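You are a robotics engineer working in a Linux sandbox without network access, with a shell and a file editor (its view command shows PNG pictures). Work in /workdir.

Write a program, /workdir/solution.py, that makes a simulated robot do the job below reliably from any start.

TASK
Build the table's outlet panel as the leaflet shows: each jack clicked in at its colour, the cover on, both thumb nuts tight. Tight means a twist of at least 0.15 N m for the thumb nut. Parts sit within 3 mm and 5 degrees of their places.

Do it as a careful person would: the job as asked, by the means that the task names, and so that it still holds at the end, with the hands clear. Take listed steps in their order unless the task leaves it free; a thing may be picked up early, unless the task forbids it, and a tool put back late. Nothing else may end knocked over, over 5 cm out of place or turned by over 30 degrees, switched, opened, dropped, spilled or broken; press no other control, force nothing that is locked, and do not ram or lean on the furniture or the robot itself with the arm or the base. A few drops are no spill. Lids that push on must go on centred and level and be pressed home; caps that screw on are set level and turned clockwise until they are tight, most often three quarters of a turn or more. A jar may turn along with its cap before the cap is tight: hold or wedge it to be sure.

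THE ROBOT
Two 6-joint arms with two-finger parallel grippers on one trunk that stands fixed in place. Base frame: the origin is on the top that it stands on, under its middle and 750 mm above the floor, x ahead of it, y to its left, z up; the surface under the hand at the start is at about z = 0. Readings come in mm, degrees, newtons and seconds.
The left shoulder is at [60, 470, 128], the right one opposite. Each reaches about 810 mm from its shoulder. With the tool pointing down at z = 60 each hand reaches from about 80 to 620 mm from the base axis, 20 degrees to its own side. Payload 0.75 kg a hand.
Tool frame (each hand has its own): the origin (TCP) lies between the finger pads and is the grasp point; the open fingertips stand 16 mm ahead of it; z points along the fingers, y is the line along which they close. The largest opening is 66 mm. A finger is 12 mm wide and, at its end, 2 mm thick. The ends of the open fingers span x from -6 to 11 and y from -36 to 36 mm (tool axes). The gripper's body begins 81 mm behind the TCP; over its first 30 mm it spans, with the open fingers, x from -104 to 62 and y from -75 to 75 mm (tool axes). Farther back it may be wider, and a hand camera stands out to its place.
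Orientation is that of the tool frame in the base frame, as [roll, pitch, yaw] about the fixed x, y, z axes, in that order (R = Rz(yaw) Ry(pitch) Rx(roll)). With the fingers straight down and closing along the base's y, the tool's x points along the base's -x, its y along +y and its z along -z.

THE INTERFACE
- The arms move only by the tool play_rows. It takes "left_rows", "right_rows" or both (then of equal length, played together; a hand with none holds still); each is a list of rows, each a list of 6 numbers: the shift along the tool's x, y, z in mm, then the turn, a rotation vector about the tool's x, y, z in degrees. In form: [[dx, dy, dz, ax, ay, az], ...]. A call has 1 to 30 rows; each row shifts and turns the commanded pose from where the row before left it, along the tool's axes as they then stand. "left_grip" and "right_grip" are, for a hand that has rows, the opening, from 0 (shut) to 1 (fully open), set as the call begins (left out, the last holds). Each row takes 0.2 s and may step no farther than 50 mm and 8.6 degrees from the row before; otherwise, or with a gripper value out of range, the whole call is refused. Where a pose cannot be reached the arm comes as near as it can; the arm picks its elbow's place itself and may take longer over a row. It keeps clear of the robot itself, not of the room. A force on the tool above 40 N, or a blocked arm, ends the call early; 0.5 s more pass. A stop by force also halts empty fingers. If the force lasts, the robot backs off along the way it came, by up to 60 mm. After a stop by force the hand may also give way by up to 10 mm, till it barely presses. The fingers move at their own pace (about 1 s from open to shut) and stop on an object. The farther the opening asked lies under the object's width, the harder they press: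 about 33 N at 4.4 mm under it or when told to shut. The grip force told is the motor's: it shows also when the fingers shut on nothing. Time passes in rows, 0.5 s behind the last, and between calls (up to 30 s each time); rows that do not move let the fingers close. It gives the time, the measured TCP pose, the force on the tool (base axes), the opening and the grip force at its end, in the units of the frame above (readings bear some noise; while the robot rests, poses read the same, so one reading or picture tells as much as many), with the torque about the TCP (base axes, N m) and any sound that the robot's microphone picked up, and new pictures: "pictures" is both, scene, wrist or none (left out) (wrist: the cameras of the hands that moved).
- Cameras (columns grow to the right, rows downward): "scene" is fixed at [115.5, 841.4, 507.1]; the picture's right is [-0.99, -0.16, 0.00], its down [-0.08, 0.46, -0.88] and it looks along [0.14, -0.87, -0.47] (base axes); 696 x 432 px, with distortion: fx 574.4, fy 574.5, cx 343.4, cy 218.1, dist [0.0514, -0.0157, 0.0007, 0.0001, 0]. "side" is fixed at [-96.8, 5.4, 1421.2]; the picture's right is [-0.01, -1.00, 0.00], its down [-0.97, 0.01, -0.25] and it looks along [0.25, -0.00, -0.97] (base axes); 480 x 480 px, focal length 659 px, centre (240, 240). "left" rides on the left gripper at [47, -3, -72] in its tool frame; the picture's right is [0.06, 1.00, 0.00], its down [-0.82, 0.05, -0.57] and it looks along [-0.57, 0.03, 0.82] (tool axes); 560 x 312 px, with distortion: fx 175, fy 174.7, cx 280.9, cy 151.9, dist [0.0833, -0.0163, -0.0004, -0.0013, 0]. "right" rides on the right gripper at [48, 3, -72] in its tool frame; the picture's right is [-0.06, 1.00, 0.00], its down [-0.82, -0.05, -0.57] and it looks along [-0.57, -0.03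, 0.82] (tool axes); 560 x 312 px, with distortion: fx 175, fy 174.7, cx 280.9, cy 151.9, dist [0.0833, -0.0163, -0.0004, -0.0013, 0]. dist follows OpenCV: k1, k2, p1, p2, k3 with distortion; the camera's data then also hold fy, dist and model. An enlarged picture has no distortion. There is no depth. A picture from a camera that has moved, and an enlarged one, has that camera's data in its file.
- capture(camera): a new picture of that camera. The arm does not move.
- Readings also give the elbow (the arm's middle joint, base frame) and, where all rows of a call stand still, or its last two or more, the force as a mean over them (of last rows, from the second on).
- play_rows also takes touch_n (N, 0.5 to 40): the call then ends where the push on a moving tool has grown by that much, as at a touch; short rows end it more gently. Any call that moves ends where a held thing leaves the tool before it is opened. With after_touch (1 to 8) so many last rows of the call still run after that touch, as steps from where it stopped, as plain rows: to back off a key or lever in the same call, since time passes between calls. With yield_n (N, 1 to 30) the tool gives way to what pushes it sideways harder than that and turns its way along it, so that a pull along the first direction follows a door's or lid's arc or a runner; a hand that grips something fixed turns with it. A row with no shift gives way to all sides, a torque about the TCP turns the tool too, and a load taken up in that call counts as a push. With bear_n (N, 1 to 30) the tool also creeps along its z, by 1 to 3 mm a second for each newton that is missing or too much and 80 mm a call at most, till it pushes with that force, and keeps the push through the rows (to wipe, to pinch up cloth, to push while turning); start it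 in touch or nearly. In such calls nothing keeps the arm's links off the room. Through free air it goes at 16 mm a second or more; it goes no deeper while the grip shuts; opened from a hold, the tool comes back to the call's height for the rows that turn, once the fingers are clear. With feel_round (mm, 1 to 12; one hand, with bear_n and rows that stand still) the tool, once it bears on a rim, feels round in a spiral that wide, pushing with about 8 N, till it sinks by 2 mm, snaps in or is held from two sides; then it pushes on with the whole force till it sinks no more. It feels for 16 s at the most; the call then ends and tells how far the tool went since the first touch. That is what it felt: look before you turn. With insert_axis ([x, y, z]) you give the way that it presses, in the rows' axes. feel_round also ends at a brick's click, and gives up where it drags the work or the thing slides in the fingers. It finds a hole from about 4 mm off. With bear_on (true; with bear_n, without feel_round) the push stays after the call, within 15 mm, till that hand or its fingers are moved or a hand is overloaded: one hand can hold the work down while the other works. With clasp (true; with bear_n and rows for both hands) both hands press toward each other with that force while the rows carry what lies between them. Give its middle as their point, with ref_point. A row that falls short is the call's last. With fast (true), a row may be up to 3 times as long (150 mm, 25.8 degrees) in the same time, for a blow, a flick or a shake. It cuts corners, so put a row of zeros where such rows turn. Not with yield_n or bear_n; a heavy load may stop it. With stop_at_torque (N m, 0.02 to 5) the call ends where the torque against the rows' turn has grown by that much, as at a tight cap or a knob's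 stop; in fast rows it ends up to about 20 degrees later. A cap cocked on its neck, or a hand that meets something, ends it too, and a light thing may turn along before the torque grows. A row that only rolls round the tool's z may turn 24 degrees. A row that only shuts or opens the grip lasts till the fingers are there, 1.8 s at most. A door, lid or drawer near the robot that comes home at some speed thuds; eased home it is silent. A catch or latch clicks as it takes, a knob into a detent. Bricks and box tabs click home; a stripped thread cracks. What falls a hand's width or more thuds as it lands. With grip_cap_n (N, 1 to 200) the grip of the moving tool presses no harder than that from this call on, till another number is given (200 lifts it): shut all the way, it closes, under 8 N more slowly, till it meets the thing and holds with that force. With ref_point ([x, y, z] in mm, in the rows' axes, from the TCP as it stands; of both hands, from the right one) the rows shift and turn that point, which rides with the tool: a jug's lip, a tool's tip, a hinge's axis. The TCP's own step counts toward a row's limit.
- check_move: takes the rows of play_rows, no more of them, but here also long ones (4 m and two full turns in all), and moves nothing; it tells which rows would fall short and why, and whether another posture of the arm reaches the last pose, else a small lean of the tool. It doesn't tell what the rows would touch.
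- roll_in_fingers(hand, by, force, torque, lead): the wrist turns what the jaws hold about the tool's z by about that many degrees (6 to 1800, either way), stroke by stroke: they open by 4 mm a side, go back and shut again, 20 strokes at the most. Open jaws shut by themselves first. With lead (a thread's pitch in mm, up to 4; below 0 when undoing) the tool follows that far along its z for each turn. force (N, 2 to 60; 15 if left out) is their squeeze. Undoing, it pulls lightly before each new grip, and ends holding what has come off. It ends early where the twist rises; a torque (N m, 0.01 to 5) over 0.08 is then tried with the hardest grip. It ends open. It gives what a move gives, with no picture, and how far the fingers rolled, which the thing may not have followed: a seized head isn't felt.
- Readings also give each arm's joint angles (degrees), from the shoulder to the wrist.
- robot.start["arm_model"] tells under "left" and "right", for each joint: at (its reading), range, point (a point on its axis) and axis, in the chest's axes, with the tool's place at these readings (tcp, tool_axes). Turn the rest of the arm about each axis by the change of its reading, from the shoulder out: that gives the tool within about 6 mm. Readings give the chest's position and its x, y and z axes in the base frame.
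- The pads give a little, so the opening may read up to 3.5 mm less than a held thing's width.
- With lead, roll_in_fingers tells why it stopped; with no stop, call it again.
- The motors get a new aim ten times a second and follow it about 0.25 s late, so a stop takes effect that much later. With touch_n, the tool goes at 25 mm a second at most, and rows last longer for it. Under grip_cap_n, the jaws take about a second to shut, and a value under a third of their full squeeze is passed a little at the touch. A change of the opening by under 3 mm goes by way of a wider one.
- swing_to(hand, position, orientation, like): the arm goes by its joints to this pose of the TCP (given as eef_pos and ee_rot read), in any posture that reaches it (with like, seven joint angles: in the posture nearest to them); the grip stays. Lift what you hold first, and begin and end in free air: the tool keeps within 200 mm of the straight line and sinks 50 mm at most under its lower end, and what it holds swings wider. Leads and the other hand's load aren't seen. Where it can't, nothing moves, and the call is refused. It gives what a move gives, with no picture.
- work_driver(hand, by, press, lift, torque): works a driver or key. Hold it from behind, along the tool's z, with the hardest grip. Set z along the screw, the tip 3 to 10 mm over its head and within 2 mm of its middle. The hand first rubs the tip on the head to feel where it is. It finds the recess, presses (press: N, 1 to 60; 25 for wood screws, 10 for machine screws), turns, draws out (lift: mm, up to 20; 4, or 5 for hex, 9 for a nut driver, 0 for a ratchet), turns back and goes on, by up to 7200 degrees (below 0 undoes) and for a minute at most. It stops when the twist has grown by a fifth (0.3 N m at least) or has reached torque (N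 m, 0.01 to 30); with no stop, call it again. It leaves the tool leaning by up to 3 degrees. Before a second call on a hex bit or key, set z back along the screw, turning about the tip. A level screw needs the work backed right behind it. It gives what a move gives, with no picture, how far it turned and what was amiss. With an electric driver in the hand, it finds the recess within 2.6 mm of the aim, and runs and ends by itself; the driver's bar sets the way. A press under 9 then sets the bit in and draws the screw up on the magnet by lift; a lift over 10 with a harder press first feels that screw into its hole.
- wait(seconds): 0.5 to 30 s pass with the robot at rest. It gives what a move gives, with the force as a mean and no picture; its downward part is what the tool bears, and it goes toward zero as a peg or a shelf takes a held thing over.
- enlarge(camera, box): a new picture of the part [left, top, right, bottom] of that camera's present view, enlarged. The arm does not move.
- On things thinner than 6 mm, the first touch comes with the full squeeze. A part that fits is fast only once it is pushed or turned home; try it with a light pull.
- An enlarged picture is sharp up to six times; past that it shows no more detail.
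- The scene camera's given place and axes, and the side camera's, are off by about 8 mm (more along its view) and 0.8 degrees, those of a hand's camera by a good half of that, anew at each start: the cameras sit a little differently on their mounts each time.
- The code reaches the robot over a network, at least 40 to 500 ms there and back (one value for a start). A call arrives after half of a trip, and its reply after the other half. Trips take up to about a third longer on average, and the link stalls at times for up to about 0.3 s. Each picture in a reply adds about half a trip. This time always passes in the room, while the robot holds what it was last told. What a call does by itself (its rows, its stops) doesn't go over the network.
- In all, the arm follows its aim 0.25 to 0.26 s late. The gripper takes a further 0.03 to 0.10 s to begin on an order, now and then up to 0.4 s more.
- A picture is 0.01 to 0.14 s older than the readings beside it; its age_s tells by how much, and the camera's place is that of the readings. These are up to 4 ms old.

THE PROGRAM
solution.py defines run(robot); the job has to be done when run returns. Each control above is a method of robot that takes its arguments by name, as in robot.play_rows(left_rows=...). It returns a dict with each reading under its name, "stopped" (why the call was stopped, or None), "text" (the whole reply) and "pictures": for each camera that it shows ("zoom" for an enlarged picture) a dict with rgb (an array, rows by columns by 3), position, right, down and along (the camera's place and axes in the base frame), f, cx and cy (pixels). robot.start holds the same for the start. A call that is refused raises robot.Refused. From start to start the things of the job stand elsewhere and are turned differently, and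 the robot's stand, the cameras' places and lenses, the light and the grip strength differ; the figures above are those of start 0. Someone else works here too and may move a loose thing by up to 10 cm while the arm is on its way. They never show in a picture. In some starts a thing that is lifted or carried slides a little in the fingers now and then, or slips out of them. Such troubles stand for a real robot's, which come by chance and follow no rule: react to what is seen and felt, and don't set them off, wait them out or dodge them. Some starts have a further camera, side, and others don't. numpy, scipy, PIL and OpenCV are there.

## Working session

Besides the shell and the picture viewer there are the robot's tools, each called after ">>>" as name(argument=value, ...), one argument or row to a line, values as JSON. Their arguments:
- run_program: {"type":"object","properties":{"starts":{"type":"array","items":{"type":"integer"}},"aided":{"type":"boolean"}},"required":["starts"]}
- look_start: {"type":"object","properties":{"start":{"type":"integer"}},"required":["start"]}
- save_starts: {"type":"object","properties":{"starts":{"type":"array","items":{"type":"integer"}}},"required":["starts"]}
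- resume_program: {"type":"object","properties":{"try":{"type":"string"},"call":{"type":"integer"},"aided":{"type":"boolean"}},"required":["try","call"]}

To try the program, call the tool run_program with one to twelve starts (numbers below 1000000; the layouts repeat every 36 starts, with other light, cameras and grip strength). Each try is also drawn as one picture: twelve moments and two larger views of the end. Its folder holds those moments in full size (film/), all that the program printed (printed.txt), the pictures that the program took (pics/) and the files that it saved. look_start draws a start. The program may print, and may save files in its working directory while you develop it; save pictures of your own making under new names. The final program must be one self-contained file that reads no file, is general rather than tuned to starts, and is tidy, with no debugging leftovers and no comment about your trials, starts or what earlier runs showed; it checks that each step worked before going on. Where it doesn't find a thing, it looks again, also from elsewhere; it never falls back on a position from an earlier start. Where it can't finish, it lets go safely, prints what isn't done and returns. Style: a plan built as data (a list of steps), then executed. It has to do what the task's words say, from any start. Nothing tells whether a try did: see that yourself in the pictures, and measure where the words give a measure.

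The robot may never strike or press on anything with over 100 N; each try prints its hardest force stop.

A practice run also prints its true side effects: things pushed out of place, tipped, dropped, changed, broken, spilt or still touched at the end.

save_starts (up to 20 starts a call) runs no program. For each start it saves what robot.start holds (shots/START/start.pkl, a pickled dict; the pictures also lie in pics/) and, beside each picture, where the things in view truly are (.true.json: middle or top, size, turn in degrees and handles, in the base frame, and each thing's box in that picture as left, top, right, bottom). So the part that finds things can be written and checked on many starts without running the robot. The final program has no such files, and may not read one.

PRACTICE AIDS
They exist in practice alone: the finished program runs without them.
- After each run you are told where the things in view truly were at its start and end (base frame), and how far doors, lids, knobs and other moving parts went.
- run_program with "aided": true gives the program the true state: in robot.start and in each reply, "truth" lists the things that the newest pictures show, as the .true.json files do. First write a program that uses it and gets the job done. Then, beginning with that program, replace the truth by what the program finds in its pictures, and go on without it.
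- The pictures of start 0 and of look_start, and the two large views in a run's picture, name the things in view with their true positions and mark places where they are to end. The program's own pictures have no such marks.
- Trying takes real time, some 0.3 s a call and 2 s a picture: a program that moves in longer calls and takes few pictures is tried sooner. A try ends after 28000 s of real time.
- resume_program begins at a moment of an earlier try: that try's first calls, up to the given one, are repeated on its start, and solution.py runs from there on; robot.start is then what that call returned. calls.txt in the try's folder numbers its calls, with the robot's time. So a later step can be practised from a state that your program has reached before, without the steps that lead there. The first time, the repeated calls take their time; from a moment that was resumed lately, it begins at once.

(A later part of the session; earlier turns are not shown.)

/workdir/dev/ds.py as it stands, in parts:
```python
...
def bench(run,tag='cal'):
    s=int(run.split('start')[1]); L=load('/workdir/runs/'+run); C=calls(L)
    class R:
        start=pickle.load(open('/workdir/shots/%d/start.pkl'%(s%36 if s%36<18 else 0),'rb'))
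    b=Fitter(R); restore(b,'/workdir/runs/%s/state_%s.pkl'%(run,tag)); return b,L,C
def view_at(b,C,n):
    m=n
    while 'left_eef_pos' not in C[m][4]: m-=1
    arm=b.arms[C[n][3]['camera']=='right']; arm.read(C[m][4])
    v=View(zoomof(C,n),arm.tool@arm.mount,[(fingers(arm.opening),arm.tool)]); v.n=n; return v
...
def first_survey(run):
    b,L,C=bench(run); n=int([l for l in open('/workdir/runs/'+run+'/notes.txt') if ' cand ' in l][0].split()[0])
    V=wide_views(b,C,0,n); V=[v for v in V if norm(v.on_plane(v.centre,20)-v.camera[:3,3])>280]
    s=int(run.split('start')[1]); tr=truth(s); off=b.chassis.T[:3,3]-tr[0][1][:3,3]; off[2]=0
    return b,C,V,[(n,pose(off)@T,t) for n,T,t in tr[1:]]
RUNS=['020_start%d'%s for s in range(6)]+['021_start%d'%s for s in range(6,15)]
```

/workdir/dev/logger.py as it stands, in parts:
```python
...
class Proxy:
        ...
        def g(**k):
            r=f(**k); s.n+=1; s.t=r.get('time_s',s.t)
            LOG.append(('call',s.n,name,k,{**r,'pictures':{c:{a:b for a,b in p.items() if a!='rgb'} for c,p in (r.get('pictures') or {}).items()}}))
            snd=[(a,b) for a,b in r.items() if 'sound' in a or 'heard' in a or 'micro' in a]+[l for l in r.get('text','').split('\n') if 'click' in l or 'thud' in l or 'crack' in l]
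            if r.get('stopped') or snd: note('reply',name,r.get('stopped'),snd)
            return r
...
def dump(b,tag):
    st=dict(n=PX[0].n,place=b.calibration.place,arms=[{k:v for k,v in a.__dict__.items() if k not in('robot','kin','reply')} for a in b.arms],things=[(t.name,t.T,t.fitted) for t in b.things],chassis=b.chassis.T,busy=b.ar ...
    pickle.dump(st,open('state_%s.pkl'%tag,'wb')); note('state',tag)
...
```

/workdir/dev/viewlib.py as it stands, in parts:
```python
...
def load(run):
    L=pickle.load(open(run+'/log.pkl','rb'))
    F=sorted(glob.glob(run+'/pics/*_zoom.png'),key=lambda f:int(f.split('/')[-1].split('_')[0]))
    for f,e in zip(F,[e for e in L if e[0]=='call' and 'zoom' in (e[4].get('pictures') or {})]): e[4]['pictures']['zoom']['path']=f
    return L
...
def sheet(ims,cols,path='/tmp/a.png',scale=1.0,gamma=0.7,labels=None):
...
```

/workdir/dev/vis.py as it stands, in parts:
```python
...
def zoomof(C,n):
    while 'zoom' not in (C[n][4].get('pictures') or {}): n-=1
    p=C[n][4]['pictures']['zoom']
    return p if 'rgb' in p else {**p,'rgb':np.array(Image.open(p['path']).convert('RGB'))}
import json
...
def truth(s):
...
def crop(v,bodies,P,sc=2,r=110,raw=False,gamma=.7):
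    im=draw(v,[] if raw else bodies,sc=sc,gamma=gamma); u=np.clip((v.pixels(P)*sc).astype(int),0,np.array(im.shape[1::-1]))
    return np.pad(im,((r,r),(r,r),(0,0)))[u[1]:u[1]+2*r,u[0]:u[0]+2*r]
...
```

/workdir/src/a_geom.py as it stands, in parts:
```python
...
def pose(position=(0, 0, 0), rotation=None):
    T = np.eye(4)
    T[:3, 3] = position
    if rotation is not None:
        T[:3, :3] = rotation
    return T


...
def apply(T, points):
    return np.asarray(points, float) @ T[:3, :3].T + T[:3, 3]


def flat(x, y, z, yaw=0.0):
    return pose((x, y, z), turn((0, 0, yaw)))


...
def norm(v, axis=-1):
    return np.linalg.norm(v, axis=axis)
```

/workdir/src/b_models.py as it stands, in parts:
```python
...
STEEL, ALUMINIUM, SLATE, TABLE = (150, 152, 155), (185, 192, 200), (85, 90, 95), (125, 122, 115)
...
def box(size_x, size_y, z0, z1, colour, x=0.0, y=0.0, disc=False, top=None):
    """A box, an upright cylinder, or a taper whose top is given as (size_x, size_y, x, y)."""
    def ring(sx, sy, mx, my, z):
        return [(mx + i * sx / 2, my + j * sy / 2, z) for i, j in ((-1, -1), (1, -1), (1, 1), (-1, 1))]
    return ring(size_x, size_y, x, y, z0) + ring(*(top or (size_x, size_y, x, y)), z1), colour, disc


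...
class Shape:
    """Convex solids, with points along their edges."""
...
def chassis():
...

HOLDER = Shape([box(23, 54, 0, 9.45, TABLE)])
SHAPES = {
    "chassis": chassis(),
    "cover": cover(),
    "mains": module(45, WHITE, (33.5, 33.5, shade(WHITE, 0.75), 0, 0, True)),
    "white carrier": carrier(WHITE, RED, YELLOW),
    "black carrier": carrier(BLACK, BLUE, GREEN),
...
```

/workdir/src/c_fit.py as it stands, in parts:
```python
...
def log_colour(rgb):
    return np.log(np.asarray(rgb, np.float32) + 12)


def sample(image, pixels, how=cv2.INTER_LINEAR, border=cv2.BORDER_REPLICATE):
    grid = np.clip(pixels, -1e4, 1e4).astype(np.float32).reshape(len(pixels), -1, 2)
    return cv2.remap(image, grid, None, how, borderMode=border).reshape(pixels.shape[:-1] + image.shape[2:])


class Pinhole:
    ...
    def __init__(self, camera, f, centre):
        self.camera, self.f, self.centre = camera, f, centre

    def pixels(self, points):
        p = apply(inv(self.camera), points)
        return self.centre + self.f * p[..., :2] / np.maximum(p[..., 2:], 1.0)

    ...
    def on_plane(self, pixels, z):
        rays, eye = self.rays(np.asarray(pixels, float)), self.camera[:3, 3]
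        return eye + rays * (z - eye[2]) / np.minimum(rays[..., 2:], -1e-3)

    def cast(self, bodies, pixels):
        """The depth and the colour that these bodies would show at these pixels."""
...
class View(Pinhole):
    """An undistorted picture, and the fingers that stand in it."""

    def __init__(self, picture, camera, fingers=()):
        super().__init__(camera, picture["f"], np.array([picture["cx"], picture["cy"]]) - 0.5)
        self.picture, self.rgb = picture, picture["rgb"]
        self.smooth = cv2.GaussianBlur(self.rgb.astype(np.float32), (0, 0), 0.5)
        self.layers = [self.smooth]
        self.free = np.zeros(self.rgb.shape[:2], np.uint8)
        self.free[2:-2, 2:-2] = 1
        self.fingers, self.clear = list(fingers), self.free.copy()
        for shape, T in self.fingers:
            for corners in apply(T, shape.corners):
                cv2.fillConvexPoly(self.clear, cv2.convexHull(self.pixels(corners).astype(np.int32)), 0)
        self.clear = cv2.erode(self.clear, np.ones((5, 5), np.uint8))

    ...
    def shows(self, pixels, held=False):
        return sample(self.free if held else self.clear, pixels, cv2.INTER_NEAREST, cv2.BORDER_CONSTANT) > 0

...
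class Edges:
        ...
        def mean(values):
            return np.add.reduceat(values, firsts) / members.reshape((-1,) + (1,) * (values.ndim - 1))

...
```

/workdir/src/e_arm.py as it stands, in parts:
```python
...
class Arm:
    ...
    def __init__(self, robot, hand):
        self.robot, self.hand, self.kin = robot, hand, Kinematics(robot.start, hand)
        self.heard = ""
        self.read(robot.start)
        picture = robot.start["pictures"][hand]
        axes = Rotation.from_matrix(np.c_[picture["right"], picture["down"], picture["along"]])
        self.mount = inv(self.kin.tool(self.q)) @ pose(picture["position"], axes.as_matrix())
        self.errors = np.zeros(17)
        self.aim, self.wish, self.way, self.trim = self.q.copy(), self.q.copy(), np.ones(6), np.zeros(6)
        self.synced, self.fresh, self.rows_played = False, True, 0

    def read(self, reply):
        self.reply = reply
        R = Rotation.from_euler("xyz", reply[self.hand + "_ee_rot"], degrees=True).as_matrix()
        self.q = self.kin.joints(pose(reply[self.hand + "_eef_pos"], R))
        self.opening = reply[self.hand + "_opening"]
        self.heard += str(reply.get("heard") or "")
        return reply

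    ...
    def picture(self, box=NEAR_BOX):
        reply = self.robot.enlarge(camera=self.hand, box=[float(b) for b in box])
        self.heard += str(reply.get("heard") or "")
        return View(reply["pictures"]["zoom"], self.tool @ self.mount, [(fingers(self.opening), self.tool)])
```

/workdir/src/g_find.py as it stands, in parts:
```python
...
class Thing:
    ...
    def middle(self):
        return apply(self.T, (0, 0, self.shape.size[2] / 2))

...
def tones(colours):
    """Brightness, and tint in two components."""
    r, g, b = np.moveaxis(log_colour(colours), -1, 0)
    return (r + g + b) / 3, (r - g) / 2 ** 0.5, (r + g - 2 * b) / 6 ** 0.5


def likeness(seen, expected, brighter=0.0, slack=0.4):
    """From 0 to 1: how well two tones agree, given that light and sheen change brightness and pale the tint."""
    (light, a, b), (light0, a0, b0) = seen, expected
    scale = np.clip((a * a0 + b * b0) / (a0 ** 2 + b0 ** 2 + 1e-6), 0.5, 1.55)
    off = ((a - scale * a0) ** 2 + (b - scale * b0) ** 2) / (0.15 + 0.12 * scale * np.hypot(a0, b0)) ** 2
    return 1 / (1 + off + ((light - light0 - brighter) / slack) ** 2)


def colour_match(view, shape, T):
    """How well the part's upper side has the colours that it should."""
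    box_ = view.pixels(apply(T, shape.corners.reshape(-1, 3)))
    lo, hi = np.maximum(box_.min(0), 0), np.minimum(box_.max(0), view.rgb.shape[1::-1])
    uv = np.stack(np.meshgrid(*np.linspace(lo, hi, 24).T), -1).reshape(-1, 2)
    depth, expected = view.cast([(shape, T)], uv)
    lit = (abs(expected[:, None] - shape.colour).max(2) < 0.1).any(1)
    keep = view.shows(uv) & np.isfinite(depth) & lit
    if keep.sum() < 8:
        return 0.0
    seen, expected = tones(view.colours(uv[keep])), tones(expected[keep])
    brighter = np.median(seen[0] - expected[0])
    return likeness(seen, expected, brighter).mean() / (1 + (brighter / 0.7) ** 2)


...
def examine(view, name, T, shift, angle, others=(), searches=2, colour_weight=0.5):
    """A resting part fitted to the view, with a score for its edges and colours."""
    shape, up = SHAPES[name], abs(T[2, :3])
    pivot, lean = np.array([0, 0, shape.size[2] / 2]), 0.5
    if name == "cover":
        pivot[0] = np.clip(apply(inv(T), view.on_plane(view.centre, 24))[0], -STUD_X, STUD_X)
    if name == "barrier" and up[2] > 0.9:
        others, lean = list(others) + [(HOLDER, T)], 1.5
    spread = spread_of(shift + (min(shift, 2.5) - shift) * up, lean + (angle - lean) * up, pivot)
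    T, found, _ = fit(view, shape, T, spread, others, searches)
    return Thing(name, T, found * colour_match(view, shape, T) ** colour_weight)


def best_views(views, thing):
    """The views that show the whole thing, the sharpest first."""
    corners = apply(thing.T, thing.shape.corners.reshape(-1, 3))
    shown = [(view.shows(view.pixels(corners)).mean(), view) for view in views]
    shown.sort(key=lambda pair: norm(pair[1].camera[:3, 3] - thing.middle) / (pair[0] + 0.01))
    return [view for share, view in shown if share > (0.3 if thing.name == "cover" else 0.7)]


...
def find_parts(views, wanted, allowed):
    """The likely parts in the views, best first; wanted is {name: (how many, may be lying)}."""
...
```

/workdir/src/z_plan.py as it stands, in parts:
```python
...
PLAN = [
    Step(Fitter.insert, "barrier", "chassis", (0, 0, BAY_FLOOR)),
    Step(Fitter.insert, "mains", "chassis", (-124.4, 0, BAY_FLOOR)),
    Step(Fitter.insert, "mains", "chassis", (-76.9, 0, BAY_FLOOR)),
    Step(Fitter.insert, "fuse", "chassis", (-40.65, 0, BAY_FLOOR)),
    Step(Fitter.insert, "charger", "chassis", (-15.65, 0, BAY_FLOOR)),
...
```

View /tmp/a.png

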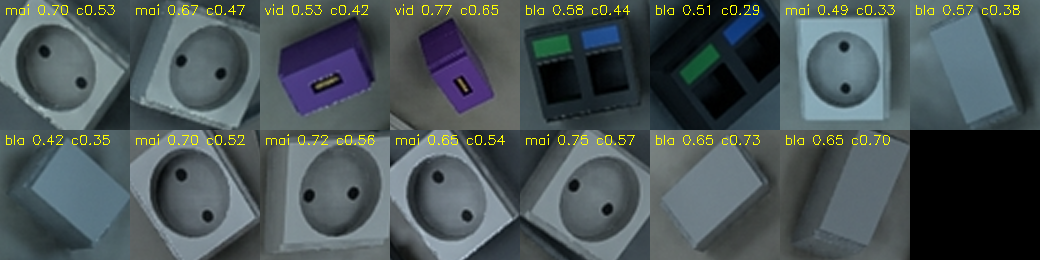

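```bash
cd /workdir/dev; cat > t71.py <<'E'
from ds import *
import sys
rows=[]
for run in RUNS[int(sys.argv[1])::2]:
    b,C,V,tr=first_survey(run); s=int(run.split('start')[1])
    tr+=[(t.name,t.T,0) for t in b.things if t.name in('nut','green jack') and t.upright]
    def plain(v):
        some=v.smooth[v.clear>0][::37]; p=some[(np.ptp(log_colour(some),axis=1)<0.45)&(some.mean(1)>45)]
        return np.median(np.array(tones(p)),1) if len(p)>100 else np.full(3,np.nan)
    P={v.n:plain(v) for v in V}; cam={v.n:C[v.n][3]['camera'] for v in V}
    G={h:np.nanmedian([P[n] for n in P if cam[n]==h],0) for h in('left','right')}
    for n,T,tilt in tr:
        if tilt: continue
        th=Thing(n,T)
        for v in best_views(V,th)[:3]:
            t=examine(v,n,T,4,3,colour_weight=0)
            if t.score<.55: continue
            box_=v.pixels(apply(t.T,t.shape.corners.reshape(-1,3))); lo,hi=np.maximum(box_.min(0),0),np.minimum(box_.max(0),v.rgb.shape[1::-1])
            uv=np.stack(np.meshgrid(*np.linspace(lo,hi,40).T),-1).reshape(-1,2); d,ex=v.cast([(t.shape,t.T)],uv)
            r=norm(t.shape.size[:2])/2+12; ring=v.pixels(t.T[:3,3]+np.array([(r*np.cos(a),r*np.sin(a),0) for a in np.arange(0,6.28,.1)])); ring=ring[v.shows(ring)]
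            R=np.median(np.array(tones(sample(v.smooth,ring))),1) if len(ring)>5 else P[v.n]
            for c in set(map(tuple,t.shape.colour)):
                m=v.shows(uv)&np.isfinite(d)&(abs(ex-c).max(1)<.1)
                if m.sum()>=12: rows.append((s,n,c,np.median(sample(v.smooth,uv[m]),0),P[v.n],G[cam[v.n]],R,v.gain,t.score))
pickle.dump(rows,open('/tmp/col%s.pkl'%sys.argv[1],'wb'))
E
python3 t71.py 0 & python3 t71.py 1; wait; cat > t72.py <<'E'
from ds import *
import collections
rows=pickle.load(open('/tmp/col0.pkl','rb'))+pickle.load(open('/tmp/col1.pkl','rb'))
by=collections.defaultdict(list)
for r in rows: by[(r[1],tuple(int(x) for x in r[2]))].append(r)
for k,v in sorted(by.items()):
    if len(v)<10: continue
    t=np.array([tones(r[3]) for r in v]); e=np.array(tones(k[1])); o='%-10s %-15s %3d exp %s'%(k[0][:10],k[1],len(v),e[1:].round(2))
    for name,ref in(('no',0*t),('view',np.array([r[4] for r in v])),('cam',np.array([r[5] for r in v])),('ring',np.array([r[6] for r in v]))):
        d=t-ref; m=np.nanmedian(d,0); dev=norm(d[:,1:]-m[1:]); o+=' | %s %.2f/%.2f L%.2f'%(name,np.nanpercentile(dev,80),np.nanmax(dev),np.nanstd(d[:,0]))
        if name=='view': mv=m
    print(o.replace('. ',' '),mv.round(2))
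E
python3 t72.py
```

```text
barrier    (170, 90, 35)    43 exp [0.41 0.87] | no 0.26/0.41 L0.32 | view 0.28/0.48 L0.27 | cam 0.26/0.43 L0.32 | ring 0.25/0.41 L0.36 [-0.23  0.35  0.66]
black carr (18, 19, 21)     41 exp [-0.02 -0.06] | no 0.06/0.17 L0.25 | view 0.06/0.10 L0.26 | cam 0.03/0.10 L0.27 | ring 0.07/0.17 L0.26 [-1.63 -0.02 -0.07]
black carr (42, 44, 48)     41 exp [-0.03 -0.07] | no 0.07/0.26 L0.21 | view 0.07/0.10 L0.20 | cam 0.05/0.09 L0.19 | ring 0.07/0.12 L0.15 [-0.65 -0.06 -0.07]
black carr (42, 120, 58)    39 exp [-0.63  0.15] | no 0.14/0.26 L0.17 | view 0.12/0.24 L0.15 | cam 0.11/0.22 L0.14 | ring 0.12/0.28 L0.12 [-0.31 -0.52  0.07]
black carr (48, 85, 150)    41 exp [-0.34 -0.61] | no 0.13/0.34 L0.17 | view 0.15/0.32 L0.15 | cam 0.13/0.27 L0.14 | ring 0.14/0.33 L0.11 [-0.17 -0.31 -0.59]
blank      (150, 153, 155)  40 exp [-0.01 -0.02] | no 0.07/0.18 L0.11 | view 0.04/0.09 L0.08 | cam 0.03/0.07 L0.07 | ring 0.08/0.10 L0.11 [ 0.2  -0.03 -0.06]
blue jack  (37, 43, 45)     41 exp [-0.08 -0.08] | no 0.11/0.23 L0.20 | view 0.11/0.23 L0.16 | cam 0.09/0.21 L0.16 | ring 0.12/0.26 L0.15 [-0.68 -0.08 -0.08]
blue jack  (48, 85, 150)    41 exp [-0.34 -0.61] | no 0.17/0.23 L0.18 | view 0.18/0.29 L0.15 | cam 0.16/0.23 L0.15 | ring 0.17/0.33 L0.13 [-0.16 -0.26 -0.52]
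charger    (10, 10, 10)     44 exp [0 0.] | no 0.09/0.27 L0.20 | view 0.06/0.12 L0.21 | cam 0.05/0.09 L0.19 | ring 0.09/0.12 L0.23 [-0.94 -0.04 -0.08]
charger    (42, 44, 48)     44 exp [-0.03 -0.07] | no 0.06/0.23 L0.20 | view 0.05/0.14 L0.19 | cam 0.03/0.09 L0.17 | ring 0.07/0.12 L0.14 [-0.62 -0.04 -0.09]
charger    (150, 153, 155)  44 exp [-0.01 -0.02] | no 0.06/0.15 L0.14 | view 0.03/0.10 L0.11 | cam 0.02/0.04 L0.08 | ring 0.08/0.11 L0.14 [ 0.18 -0.01 -0.04]
cover      (185, 192, 200)  45 exp [-0.02 -0.05] | no 0.04/0.18 L0.25 | view 0.03/0.08 L0.18 | cam 0.03/0.11 L0.26 | ring 0.04/0.10 L0.16 [ 0.41 -0.05 -0.09]
end block  (10, 10, 10)     82 exp [0 0.] | no 0.06/0.09 L0.20 | view 0.05/0.10 L0.18 | cam 0.05/0.07 L0.19 | ring 0.07/0.16 L0.19 [-2.   -0.04 -0.1 ]
end block  (42, 44, 48)     82 exp [-0.03 -0.07] | no 0.05/0.11 L0.25 | view 0.04/0.09 L0.24 | cam 0.03/0.06 L0.25 | ring 0.05/0.16 L0.14 [-0.71 -0.05 -0.1 ]
fuse       (59, 62, 66)     44 exp [-0.03 -0.06] | no 0.10/0.24 L0.17 | view 0.09/0.18 L0.16 | cam 0.08/0.20 L0.16 | ring 0.10/0.17 L0.12 [-0.52  0.07 -0.01]
fuse       (165, 48, 44)    44 exp [0.76 0.5 ] | no 0.17/0.34 L0.16 | view 0.15/0.28 L0.15 | cam 0.16/0.30 L0.15 | ring 0.15/0.26 L0.12 [-0.23  0.59  0.33]
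green jack (35, 52, 22)     27 exp [-0.22  0.39] | no 0.16/0.40 L0.24 | view 0.15/0.38 L0.21 | cam 0.14/0.39 L0.20 | ring 0.16/0.41 L0.16 [-0.85 -0.15  0.2 ]
green jack (42, 120, 58)    27 exp [-0.63  0.15] | no 0.13/0.19 L0.21 | view 0.12/0.19 L0.17 | cam 0.12/0.19 L0.16 | ring 0.14/0.18 L0.11 [-0.31 -0.45  0.03]
mains      (150, 150, 146)  81 exp [0   0.02] | no 0.07/0.18 L0.11 | view 0.06/0.07 L0.10 | cam 0.04/0.08 L0.09 | ring 0.08/0.11 L0.10 [ 0.06 -0.01 -0.01]
mains      (200, 200, 195)  81 exp [0   0.02] | no 0.07/0.17 L0.11 | view 0.06/0.07 L0.09 | cam 0.03/0.08 L0.09 | ring 0.09/0.12 L0.09 [ 0.43 -0.01 -0.01]
nut        (30, 25, 15)     90 exp [0.09 0.31] | no 0.28/0.48 L0.29 | view 0.27/0.53 L0.25 | cam 0.29/0.51 L0.27 | ring 0.29/0.55 L0.22 [-1.1   0.2   0.83]
nut        (185, 150, 55)   90 exp [0.14 0.8 ] | no 0.14/0.40 L0.40 | view 0.14/0.43 L0.38 | cam 0.14/0.41 L0.39 | ring 0.15/0.40 L0.32 [-0.19  0.12  0.75]
red jack   (66, 34, 19)     39 exp [0.37 0.54] | no 0.22/0.31 L0.19 | view 0.21/0.31 L0.19 | cam 0.21/0.32 L0.18 | ring 0.21/0.32 L0.13 [-0.88  0.31  0.35]
red jack   (165, 48, 44)    39 exp [0.76 0.5 ] | no 0.21/0.26 L0.19 | view 0.20/0.26 L0.20 | cam 0.21/0.26 L0.19 | ring 0.20/0.28 L0.13 [-0.32  0.56  0.32]
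video      (10, 10, 10)     44 exp [0 0.] | no 0.13/0.23 L0.20 | view 0.12/0.22 L0.19 | cam 0.10/0.23 L0.18 | ring 0.12/0.22 L0.18 [-0.73  0.21 -0.08]
video      (105, 60, 140)   44 exp [ 0.34 -0.41] | no 0.09/0.15 L0.16 | view 0.08/0.14 L0.13 | cam 0.08/0.13 L0.12 | ring 0.09/0.15 L0.08 [-0.08  0.2  -0.35]
white carr (90, 90, 87)     42 exp [0   0.02] | no 0.07/0.20 L0.18 | view 0.05/0.08 L0.13 | cam 0.03/0.07 L0.14 | ring 0.08/0.10 L0.16 [-0.36 -0.01 -0.03]
white carr (165, 48, 44)    42 exp [0.76 0.5 ] | no 0.14/0.19 L0.14 | view 0.11/0.17 L0.14 | cam 0.11/0.19 L0.11 | ring 0.12/0.15 L0.12 [-0.27  0.56  0.32]
white carr (185, 158, 42)   41 exp [0.1 1 ] | no 0.16/0.25 L0.14 | view 0.13/0.24 L0.11 | cam 0.14/0.27 L0.10 | ring 0.16/0.21 L0.10 [0.04 0.09 0.71]
white carr (200, 200, 195)  42 exp [0   0.02] | no 0.07/0.18 L0.13 | view 0.04/0.08 L0.09 | cam 0.03/0.08 L0.08 | ring 0.09/0.11 L0.09 [ 0.4  -0.01 -0.02]
yellow jac (71, 61, 18)     41 exp [0.09 0.78] | no 0.30/0.61 L0.20 | view 0.29/0.56 L0.17 | cam 0.28/0.58 L0.17 | ring 0.29/0.66 L0.14 [-0.86  0.12  0.58]
yellow jac (185, 158, 42)   41 exp [0.1 1 ] | no 0.23/0.36 L0.15 | view 0.22/0.31 L0.12 | cam 0.22/0.32 L0.12 | ring 0.22/0.34 L0.12 [-0.05  0.08  0.77]
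```

```bash
cd /workdir; python3 - <<'E'
def sub(path,old,new):
    s=open(path).read(); assert s.count(old)==1,(path,old,s.count(old)); open(path,'w').write(s.replace(old,new))
sub('src/c_fit.py','''    def __init__(self, picture, camera, fingers=()):
        super().__init__(camera, picture["f"], np.array([picture["cx"], picture["cy"]]) - 0.5)
        self.picture, self.rgb = picture, picture["rgb"]
''','''    def __init__(self, picture, camera, fingers=()):
        super().__init__(camera, picture["f"], np.array([picture["cx"], picture["cy"]]) - 0.5)
        self.picture, self.rgb = picture, np.float32(picture["rgb"]) * np.float32(picture.get("balance", 1))
''')
sub('src/c_fit.py','cv2.GaussianBlur(self.rgb.astype(np.float32), (0, 0), 0.5)','cv2.GaussianBlur(self.rgb, (0, 0), 0.5)')
s=open('src/c_fit.py').read()
s=s.replace('''        self.picture, self.rgb = picture, np.float32(picture["rgb"]) * np.float32(picture.get("balance", 1))
        self.smooth = cv2.GaussianBlur(self.rgb, (0, 0), 0.5)
''','''        self.picture, self.rgb = picture, picture["rgb"]
        self.smooth = cv2.GaussianBlur(self.rgb * np.float32(picture["balance"]), (0, 0), 0.5)
''')
s=s.replace('''def sample(''','''def white_balance(rgb):
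    """The gains that give the picture's plain parts the table's tint."""
    some = np.float32(rgb[::6, ::6].reshape(-1, 3))
    plain = some[(np.ptp(log_colour(some), axis=1) < 0.5) & (some.mean(1) > 45)]
    gains = np.median(np.log(TABLE) - np.log(plain), 0) if len(plain) > 100 else np.zeros(3)
    return np.exp(gains - gains.mean())


def sample(''',1)
open('src/c_fit.py','w').write(s)
sub('src/e_arm.py','''        return View(reply["pictures"]["zoom"], self.tool''','''        self.balances.append(white_balance(reply["pictures"]["zoom"]["rgb"]))
        picture = dict(reply["pictures"]["zoom"], balance=np.median(self.balances[:40], 0))
        return View(picture, self.tool''')
sub('src/e_arm.py','''        self.heard = ""
        self.read''','''        self.heard, self.balances = "", []
        self.read''')
sub('dev/vis.py',"""    p=C[n][4]['pictures']['zoom']
    return p if 'rgb' in p else {**p,'rgb':np.array(Image.open(p['path']).convert('RGB'))}""","""    p=C[n][4]['pictures']['zoom']; cam=C[n][3]['camera']
    rgb=lambda p:p['rgb'] if 'rgb' in p else np.array(Image.open(p['path']).convert('RGB'))
    key=(p['path'].split('/pics')[0],cam)
    if key not in BAL: BAL[key]=np.median([white_balance(rgb(e[4]['pictures']['zoom'])) for e in [e for e in C.values() if e[2]=='enlarge' and e[3]['camera']==cam][:25]],0)
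    return {**p,'rgb':rgb(p),'balance':BAL[key]}
BAL={}""")
E
cd dev; cat > t73.py <<'E'
from ds import *
import sys,time
GREEN_AT={0:(197,-317),1:(103,-275),3:(365,-359),4:(318,-349),5:(158,-295),6:(116,-321),7:(257,-357),8:(296,-310),9:(169,-351),11:(193,-176),13:(71,-322),14:(122,-350)}
for run in sys.argv[1:]:
    b,C,V,tr=first_survey(run); t0=time.time(); s=int(run.split('start')[1])
    tr+=[(t.name,t.T,0) for t in b.things if t.name=='nut']+([('green jack',flat(*GREEN_AT[s],0),0)] if s in GREEN_AT else [])
    names=[p.part for p in PLAN]; b.things=[]
    wanted={name:(names.count(name),"jack" in name) for name in SHAPES if name in names}
    F=find_parts(V,wanted,b.may_be); good=[];bad=[];seen=set()
    for t in F:
        d,i=min((norm((t.middle-Thing(m,T).middle)[:2]),i) for i,(m,T,_) in enumerate(tr)); m=tr[i][0]
        tag='%s%s %.2f'%(t.name.replace(' ','')[:6],'' if t.upright else 'L',t.score)
        if d<14 and m==t.name: good.append((t.score,tag)); seen.add(i)
        else: bad.append((t.score,tag+('='+m[:5] if d<15 else '(%d,%d)'%tuple(t.middle[:2]))))
    print(s,'low:',', '.join(g[1] for g in sorted(good)[:3]),'| MISS',[(m,T[:2,3].round().astype(int).tolist()) for i,(m,T,_) in enumerate(tr) if i not in seen],'| false:',', '.join(g[1] for g in sorted(bad)[::-1][:2]),flush=True)
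E
python3 t73.py 020_start{0,1,2,3,4,5} 021_start{6,7} > /tmp/o1 & python3 t73.py 021_start{8,9,10,11,12,13,14} > /tmp/o2; wait; cat /tmp/o1 /tmp/o2
```

```text
0 low: barrie 0.61, barrie 0.61, yellow 0.71 | MISS [] | false: barrie 0.51(291,495), blank 0.40(309,-280)
1 low: greenj 0.75, yellow 0.76, blueja 0.76 | MISS [] | false: yellowL 0.48(448,446), yellowL 0.43(323,500)
2 low: redjac 0.70, blueja 0.72, blackc 0.77 | MISS [] | false: greenj 0.70(302,-307), greenjL 0.47(288,-307)
3 low: yellowL 0.36, greenj 0.68, mains 0.74 | MISS [('black carrier', [457, 248])] | false: mains 0.44(609,89), bluejaL 0.42(475,239)
4 low: redjac 0.61, barrie 0.65, greenj 0.76 | MISS [] | false: redjacL 0.59(347,286), yellow 0.40(619,-97)
5 low: endblo 0.63, redjac 0.67, barrie 0.74 | MISS [] | false: barrie 0.49(266,493), barrie 0.48(309,499)
6 low: blackc 0.67, mains 0.79, greenj 0.80 | MISS [] | false: 
7 low: redjacL 0.41, greenj 0.74, blackc 0.76 | MISS [] | false: yellowL 0.47(628,448), yellowL 0.40(128,-271)
8 low: barrie 0.56, redjacL 0.56, blackc 0.66 | MISS [] | false: barrie 0.59(289,487), barrie 0.52(265,486)
9 low: barrie 0.65, barrie 0.76, blank 0.77 | MISS [] | false: barrie 0.67(260,442), barrie 0.48(223,440)
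10 low: barrie 0.69, yellow 0.73, blank 0.75 | MISS [] | false: greenj 0.64(295,-307), blank 0.38(295,-370)
11 low: blueja 0.60, nut 0.78, blackc 0.79 | MISS [] | false: greenjL 0.37(195,-191), greenjL 0.35(317,-367)
12 low: yellow 0.68, blueja 0.72, blank 0.76 | MISS [] | false: greenj 0.73(300,-358), yellowL 0.45(682,444)
13 low: greenj 0.71, charge 0.75, blackc 0.78 | MISS [] | false: bluejaL 0.42(252,-618), redjacL 0.38(513,174)
14 low: blackc 0.77, greenj 0.78, yellow 0.78 | MISS [] | false: redjacL 0.51(289,274), yellowL 0.49(638,441)
```

```bash
cd /workdir/dev; grep -h "cand green" ../runs/020_start2/notes.txt ../runs/021_start1[02]/notes.txt | cut -c1-80 | head -14; cat > t74.py <<'E'
from ds import *
ims=[];lab=[]
def show(v,n,T,sc=3):
    t=examine(v,n,T,4,5); cm=colour_match(v,t.shape,t.T)
    for raw in (True,False): ims.append(crop(v,[(t.shape,t.T)],t.middle,sc=sc,r=85,raw=raw,gamma=.8))
    lab.extend(['%s %.2f c%.2f'%(n[:3],t.score,cm),str(v.n)])
for run,n,p in(('020_start3','black carrier',None),('021_start8','barrier',None),('020_start0','barrier',None),('021_start10','green jack',(295,-307)),('020_start2','green jack',(302,-307)),('021_start12','green jack',(300,-358))):
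    b,C,V,tr=first_survey(run)
    T=[T for m,T,_ in tr if m==n][0] if p is None else [t for t in find_parts(V,{n:(1,True)},lambda t:norm(t.middle[:2]-p)<10)][0].T
    vs=best_views(V,Thing(n,T))[:2]
    if p: 
        k=[int(l.split()[0]) for l in open('/workdir/runs/'+run+'/notes.txt') if 'cand green' in l]; vs=vs[:1]+[view_at(b,C,k[0])] if k and C[k[0]][2]=='enlarge' else vs
    for v in (vs+vs)[:2]: show(v,n,T,2 if 'carr' in n else 3)
sheet(ims,8,gamma=1,labels=lab)
E
python3 t74.py
```

```text
133 204 cand green jack [ 301.1 -307.7   15.4] 0.65 0.60 True
135 206 cand green jack [ 296.5 -393.5   14. ] 0.41 0.35 False
137 208 cand green jack [ 296.4 -352.3   14. ] 0.37 0.35 False
219 327 cand green jack [ 301.7 -307.2   14.4] 0.72 0.61 True
221 329 cand green jack [ 299.1 -268.9   15.8] 0.36 0.00 False
917 1405 cand green jack [ 300.9 -306.1   15.7] 0.75 0.75 True
137 218 cand green jack [ 294.8 -305.5   15.1] 0.62 0.56 True
141 227 cand green jack [ 289.7 -391.9   14.4] 0.37 0.38 False
227 352 cand green jack [ 294.6 -305.3   15. ] 0.67 0.56 True
229 356 cand green jack [ 601.6 -191.    10.3] 0.39 0.38 False
231 360 cand green jack [ 293.2 -268.1   16. ] 0.37 0.00 False
712 1190 cand green jack [ 295.4 -305.9   14.4] 0.61 0.57 True
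796 1303 cand green jack [ 295.2 -305.7   14.2] 0.66 0.53 True
798 1305 cand green jack [ 292.2 -266.9   16. ] 0.36 0.00 False
```

View /tmp/a.png

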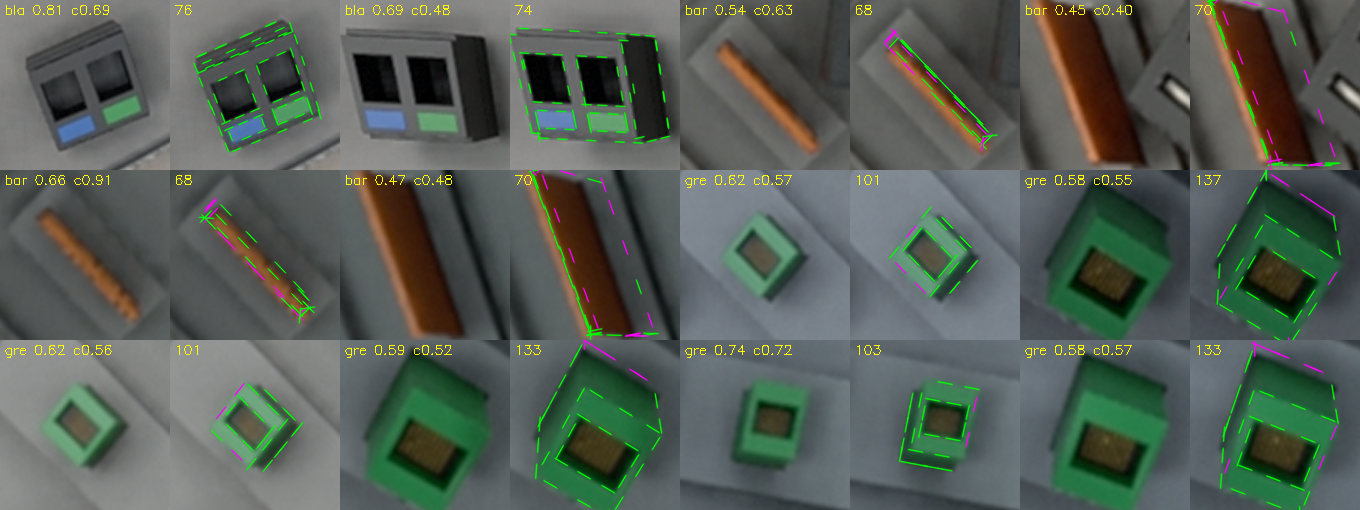

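```bash
cd /workdir; python3 - <<'E'
def sub(path,old,new):
    s=open(path).read(); assert s.count(old)==1,(path,old,s.count(old)); open(path,'w').write(s.replace(old,new))
sub('src/g_find.py','''def likeness(seen, expected, brighter=0.0, slack=0.4):''','''def likeness(seen, expected, brighter=0.0, slack=0.4, tinted=True):''')
sub('src/g_find.py','return 1 / (1 + off + (','return 1 / (1 + off * tinted + (')
sub('src/g_find.py','''    return likeness(seen, expected, brighter).mean()''','''    hollow = expected[0] < tones(shape.main_colour)[0] - 0.45
    return likeness(seen, expected, brighter, tinted=~hollow | (shape.size[0] > 40)).mean()''')
sub('src/g_find.py','''    if name == "barrier" and up[2] > 0.9:
        others, lean = list(others) + [(HOLDER, T)], 1.5
''','''    if (name == "barrier" or "jack" in name) and T[2, 2] > 0.9:
        others, lean = list(others) + [(HOLDER, T)], 1.5
''')
sub('src/b_models.py','HOLDER = Shape([box(23, 54, 0, 9.45, TABLE)])','HOLDER = Shape([box(30, 54, 0, 9.45, TABLE)])')
E
cd dev; cat > t75.py <<'E'
from ds import *
import sys,re
for run in sys.argv[1:]:
    b,L,C=bench(run); s=int(run.split('start')[1]); tr=truth(s); off=b.chassis.T[:3,3]-tr[0][1][:3,3]; tr=[(n,pose(off*(1,1,0))@T) for n,T,_ in tr[1:]]; o=[];last=0
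    for l in open('/workdir/runs/'+run+'/notes.txt'):
        m=re.match(r'(\d+) \d+ cand (.*) \[(.*)\] (\S+) (\S+) (\w+)',l)
        if not m or int(m[1])>270: continue
        n=int(m[1]); p=np.array(m[3].split(),float)
        if n==last or not last or C[n][2]!='enlarge': last=n; continue
        last=n; v=view_at(b,C,n)
        if norm(v.on_plane(v.centre,20)-p)>60 or norm(v.camera[:3,3]-p)>260: continue
        d,nm=min((norm(Thing(a,T).middle[:2]-p[:2]),a) for a,T in tr)
        F=find_parts([v],{m[2]:(1,'jack' in m[2])},lambda t:norm(t.middle[:2]-p[:2])<20)
        true=d<14 and nm==m[2] or (m[2] in('green jack','nut') and float(m[4])>.55)
        o.append('%s%s:%s>%s'%('' if true else 'F-',m[2].replace(' ','')[:5],m[5],'%.2f%s'%(F[0].score,'' if F[0].upright else 'L') if F else '0'))
    print(s,' '.join(o),flush=True)
E
(python3 t73.py 020_start{0,1,2,3,4,5} 021_start{6,7}; python3 t75.py 020_start{0,1,2,3,4,5}) > /tmp/o1 & (python3 t73.py 021_start{8,9,10,11,12,13,14}; python3 t75.py 021_start{6,7,8,9,10,11,12,13,14}) > /tmp/o2; wait; cat /tmp/o1 /tmp/o2
```

```text
0 low: barrie 0.61, barrie 0.61, yellow 0.69 | MISS [] | false: barrie 0.51(291,495), blank 0.40(309,-280)
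1 low: yellow 0.79, blackc 0.80, greenj 0.80 | MISS [] | false: yellowL 0.38(273,-268)
2 low: blackc 0.77, endblo 0.77, redjac 0.82 | MISS [] | false: greenj 0.71(300,-307), redjacL 0.36(586,-100)
3 low: yellowL 0.36, mains 0.74, yellow 0.79 | MISS [('black carrier', [457, 248])] | false: mains 0.44(609,89), charge 0.42=black
4 low: greenjL 0.46, barrie 0.65, redjac 0.76 | MISS [] | false: redjacL 0.59(347,286), yellow 0.39(619,-92)
5 low: endblo 0.63, redjac 0.70, barrie 0.74 | MISS [] | false: barrie 0.49(266,493), barrie 0.48(309,499)
6 low: yellowL 0.48, blackc 0.67, mains 0.79 | MISS [] | false: 
7 low: redjacL 0.41, blackc 0.76, nut 0.80 | MISS [] | false: yellowL 0.40(128,-271)
0 
1 
2 
3 
4 
5 
8 low: barrie 0.56, redjacL 0.56, blackc 0.66 | MISS [] | false: barrie 0.59(289,487), barrie 0.52(265,486)
9 low: barrie 0.65, barrie 0.76, blank 0.77 | MISS [] | false: barrie 0.67(260,442), barrie 0.48(223,440)
10 low: barrie 0.69, yellow 0.69, blank 0.75 | MISS [] | false: greenj 0.79(295,-304), blank 0.38(295,-370)
11 low: nut 0.79, blueja 0.79, blackc 0.79 | MISS [] | false: 
12 low: blank 0.76, redjac 0.79, nut 0.79 | MISS [] | false: greenj 0.77(301,-359), greenj 0.40(579,-255)
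13 low: greenj 0.74, charge 0.76, blackc 0.78 | MISS [] | false: greenj 0.42(555,-330), bluejaL 0.42(252,-618)
14 low: blackc 0.77, redjac 0.79, nut 0.79 | MISS [] | false: redjacL 0.51(289,274), redjacL 0.45(316,278)
6 
7 
8 
9 
10 
11 
12 
13 
14 
```

```bash
cd /workdir; wc -l src/*.py; cat dev/build.sh; cat dev/e20.py; cat dev/sub.py
```

```text
   73 src/a_geom.py
  179 src/b_models.py
  208 src/c_fit.py
   55 src/d_kin.py
  192 src/e_arm.py
  129 src/f_calib.py
  173 src/g_find.py
  117 src/h_plan.py
  144 src/i_look.py
  190 src/j_work.py
  298 src/k_fit.py
   38 src/z_plan.py
 1796 total
#!/bin/bash
cd /workdir; python3 - "$@" <<'P'
import glob,sys
parts=[open(f).read().rstrip('\n') for f in sorted(glob.glob('src/[a-z]_*.py'))+['dev/logger.py']+['dev/'+a for a in sys.argv[1:]]]
s='import os\nos.environ["OMP_NUM_THREADS"]=os.environ["OPENBLAS_NUM_THREADS"]="1"\n'+'\n\n\n'.join(parts)+'\n'
compile(s,'s','exec'); open('solution.py','w').write(s)
P
date
_run=run; _co=Fitter.carry_out
def _carry(b,*step):
    i=PLAN.index(Step(*step))
    if i==0: dump(b,'cal')
    if i in SUB.get(start_no(),range(18)): _co(b,*step); dump(b,i)
Fitter.carry_out=_carry
def run(robot):
    import resource
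    robot=Proxy(robot); t0=time.time()
    try: _run(robot)
    finally:
        print('t',robot.t,round(time.time()-t0),round(time.process_time()),resource.getrusage(0).ru_maxrss//1000,'MB'); save()
SUB={}
```

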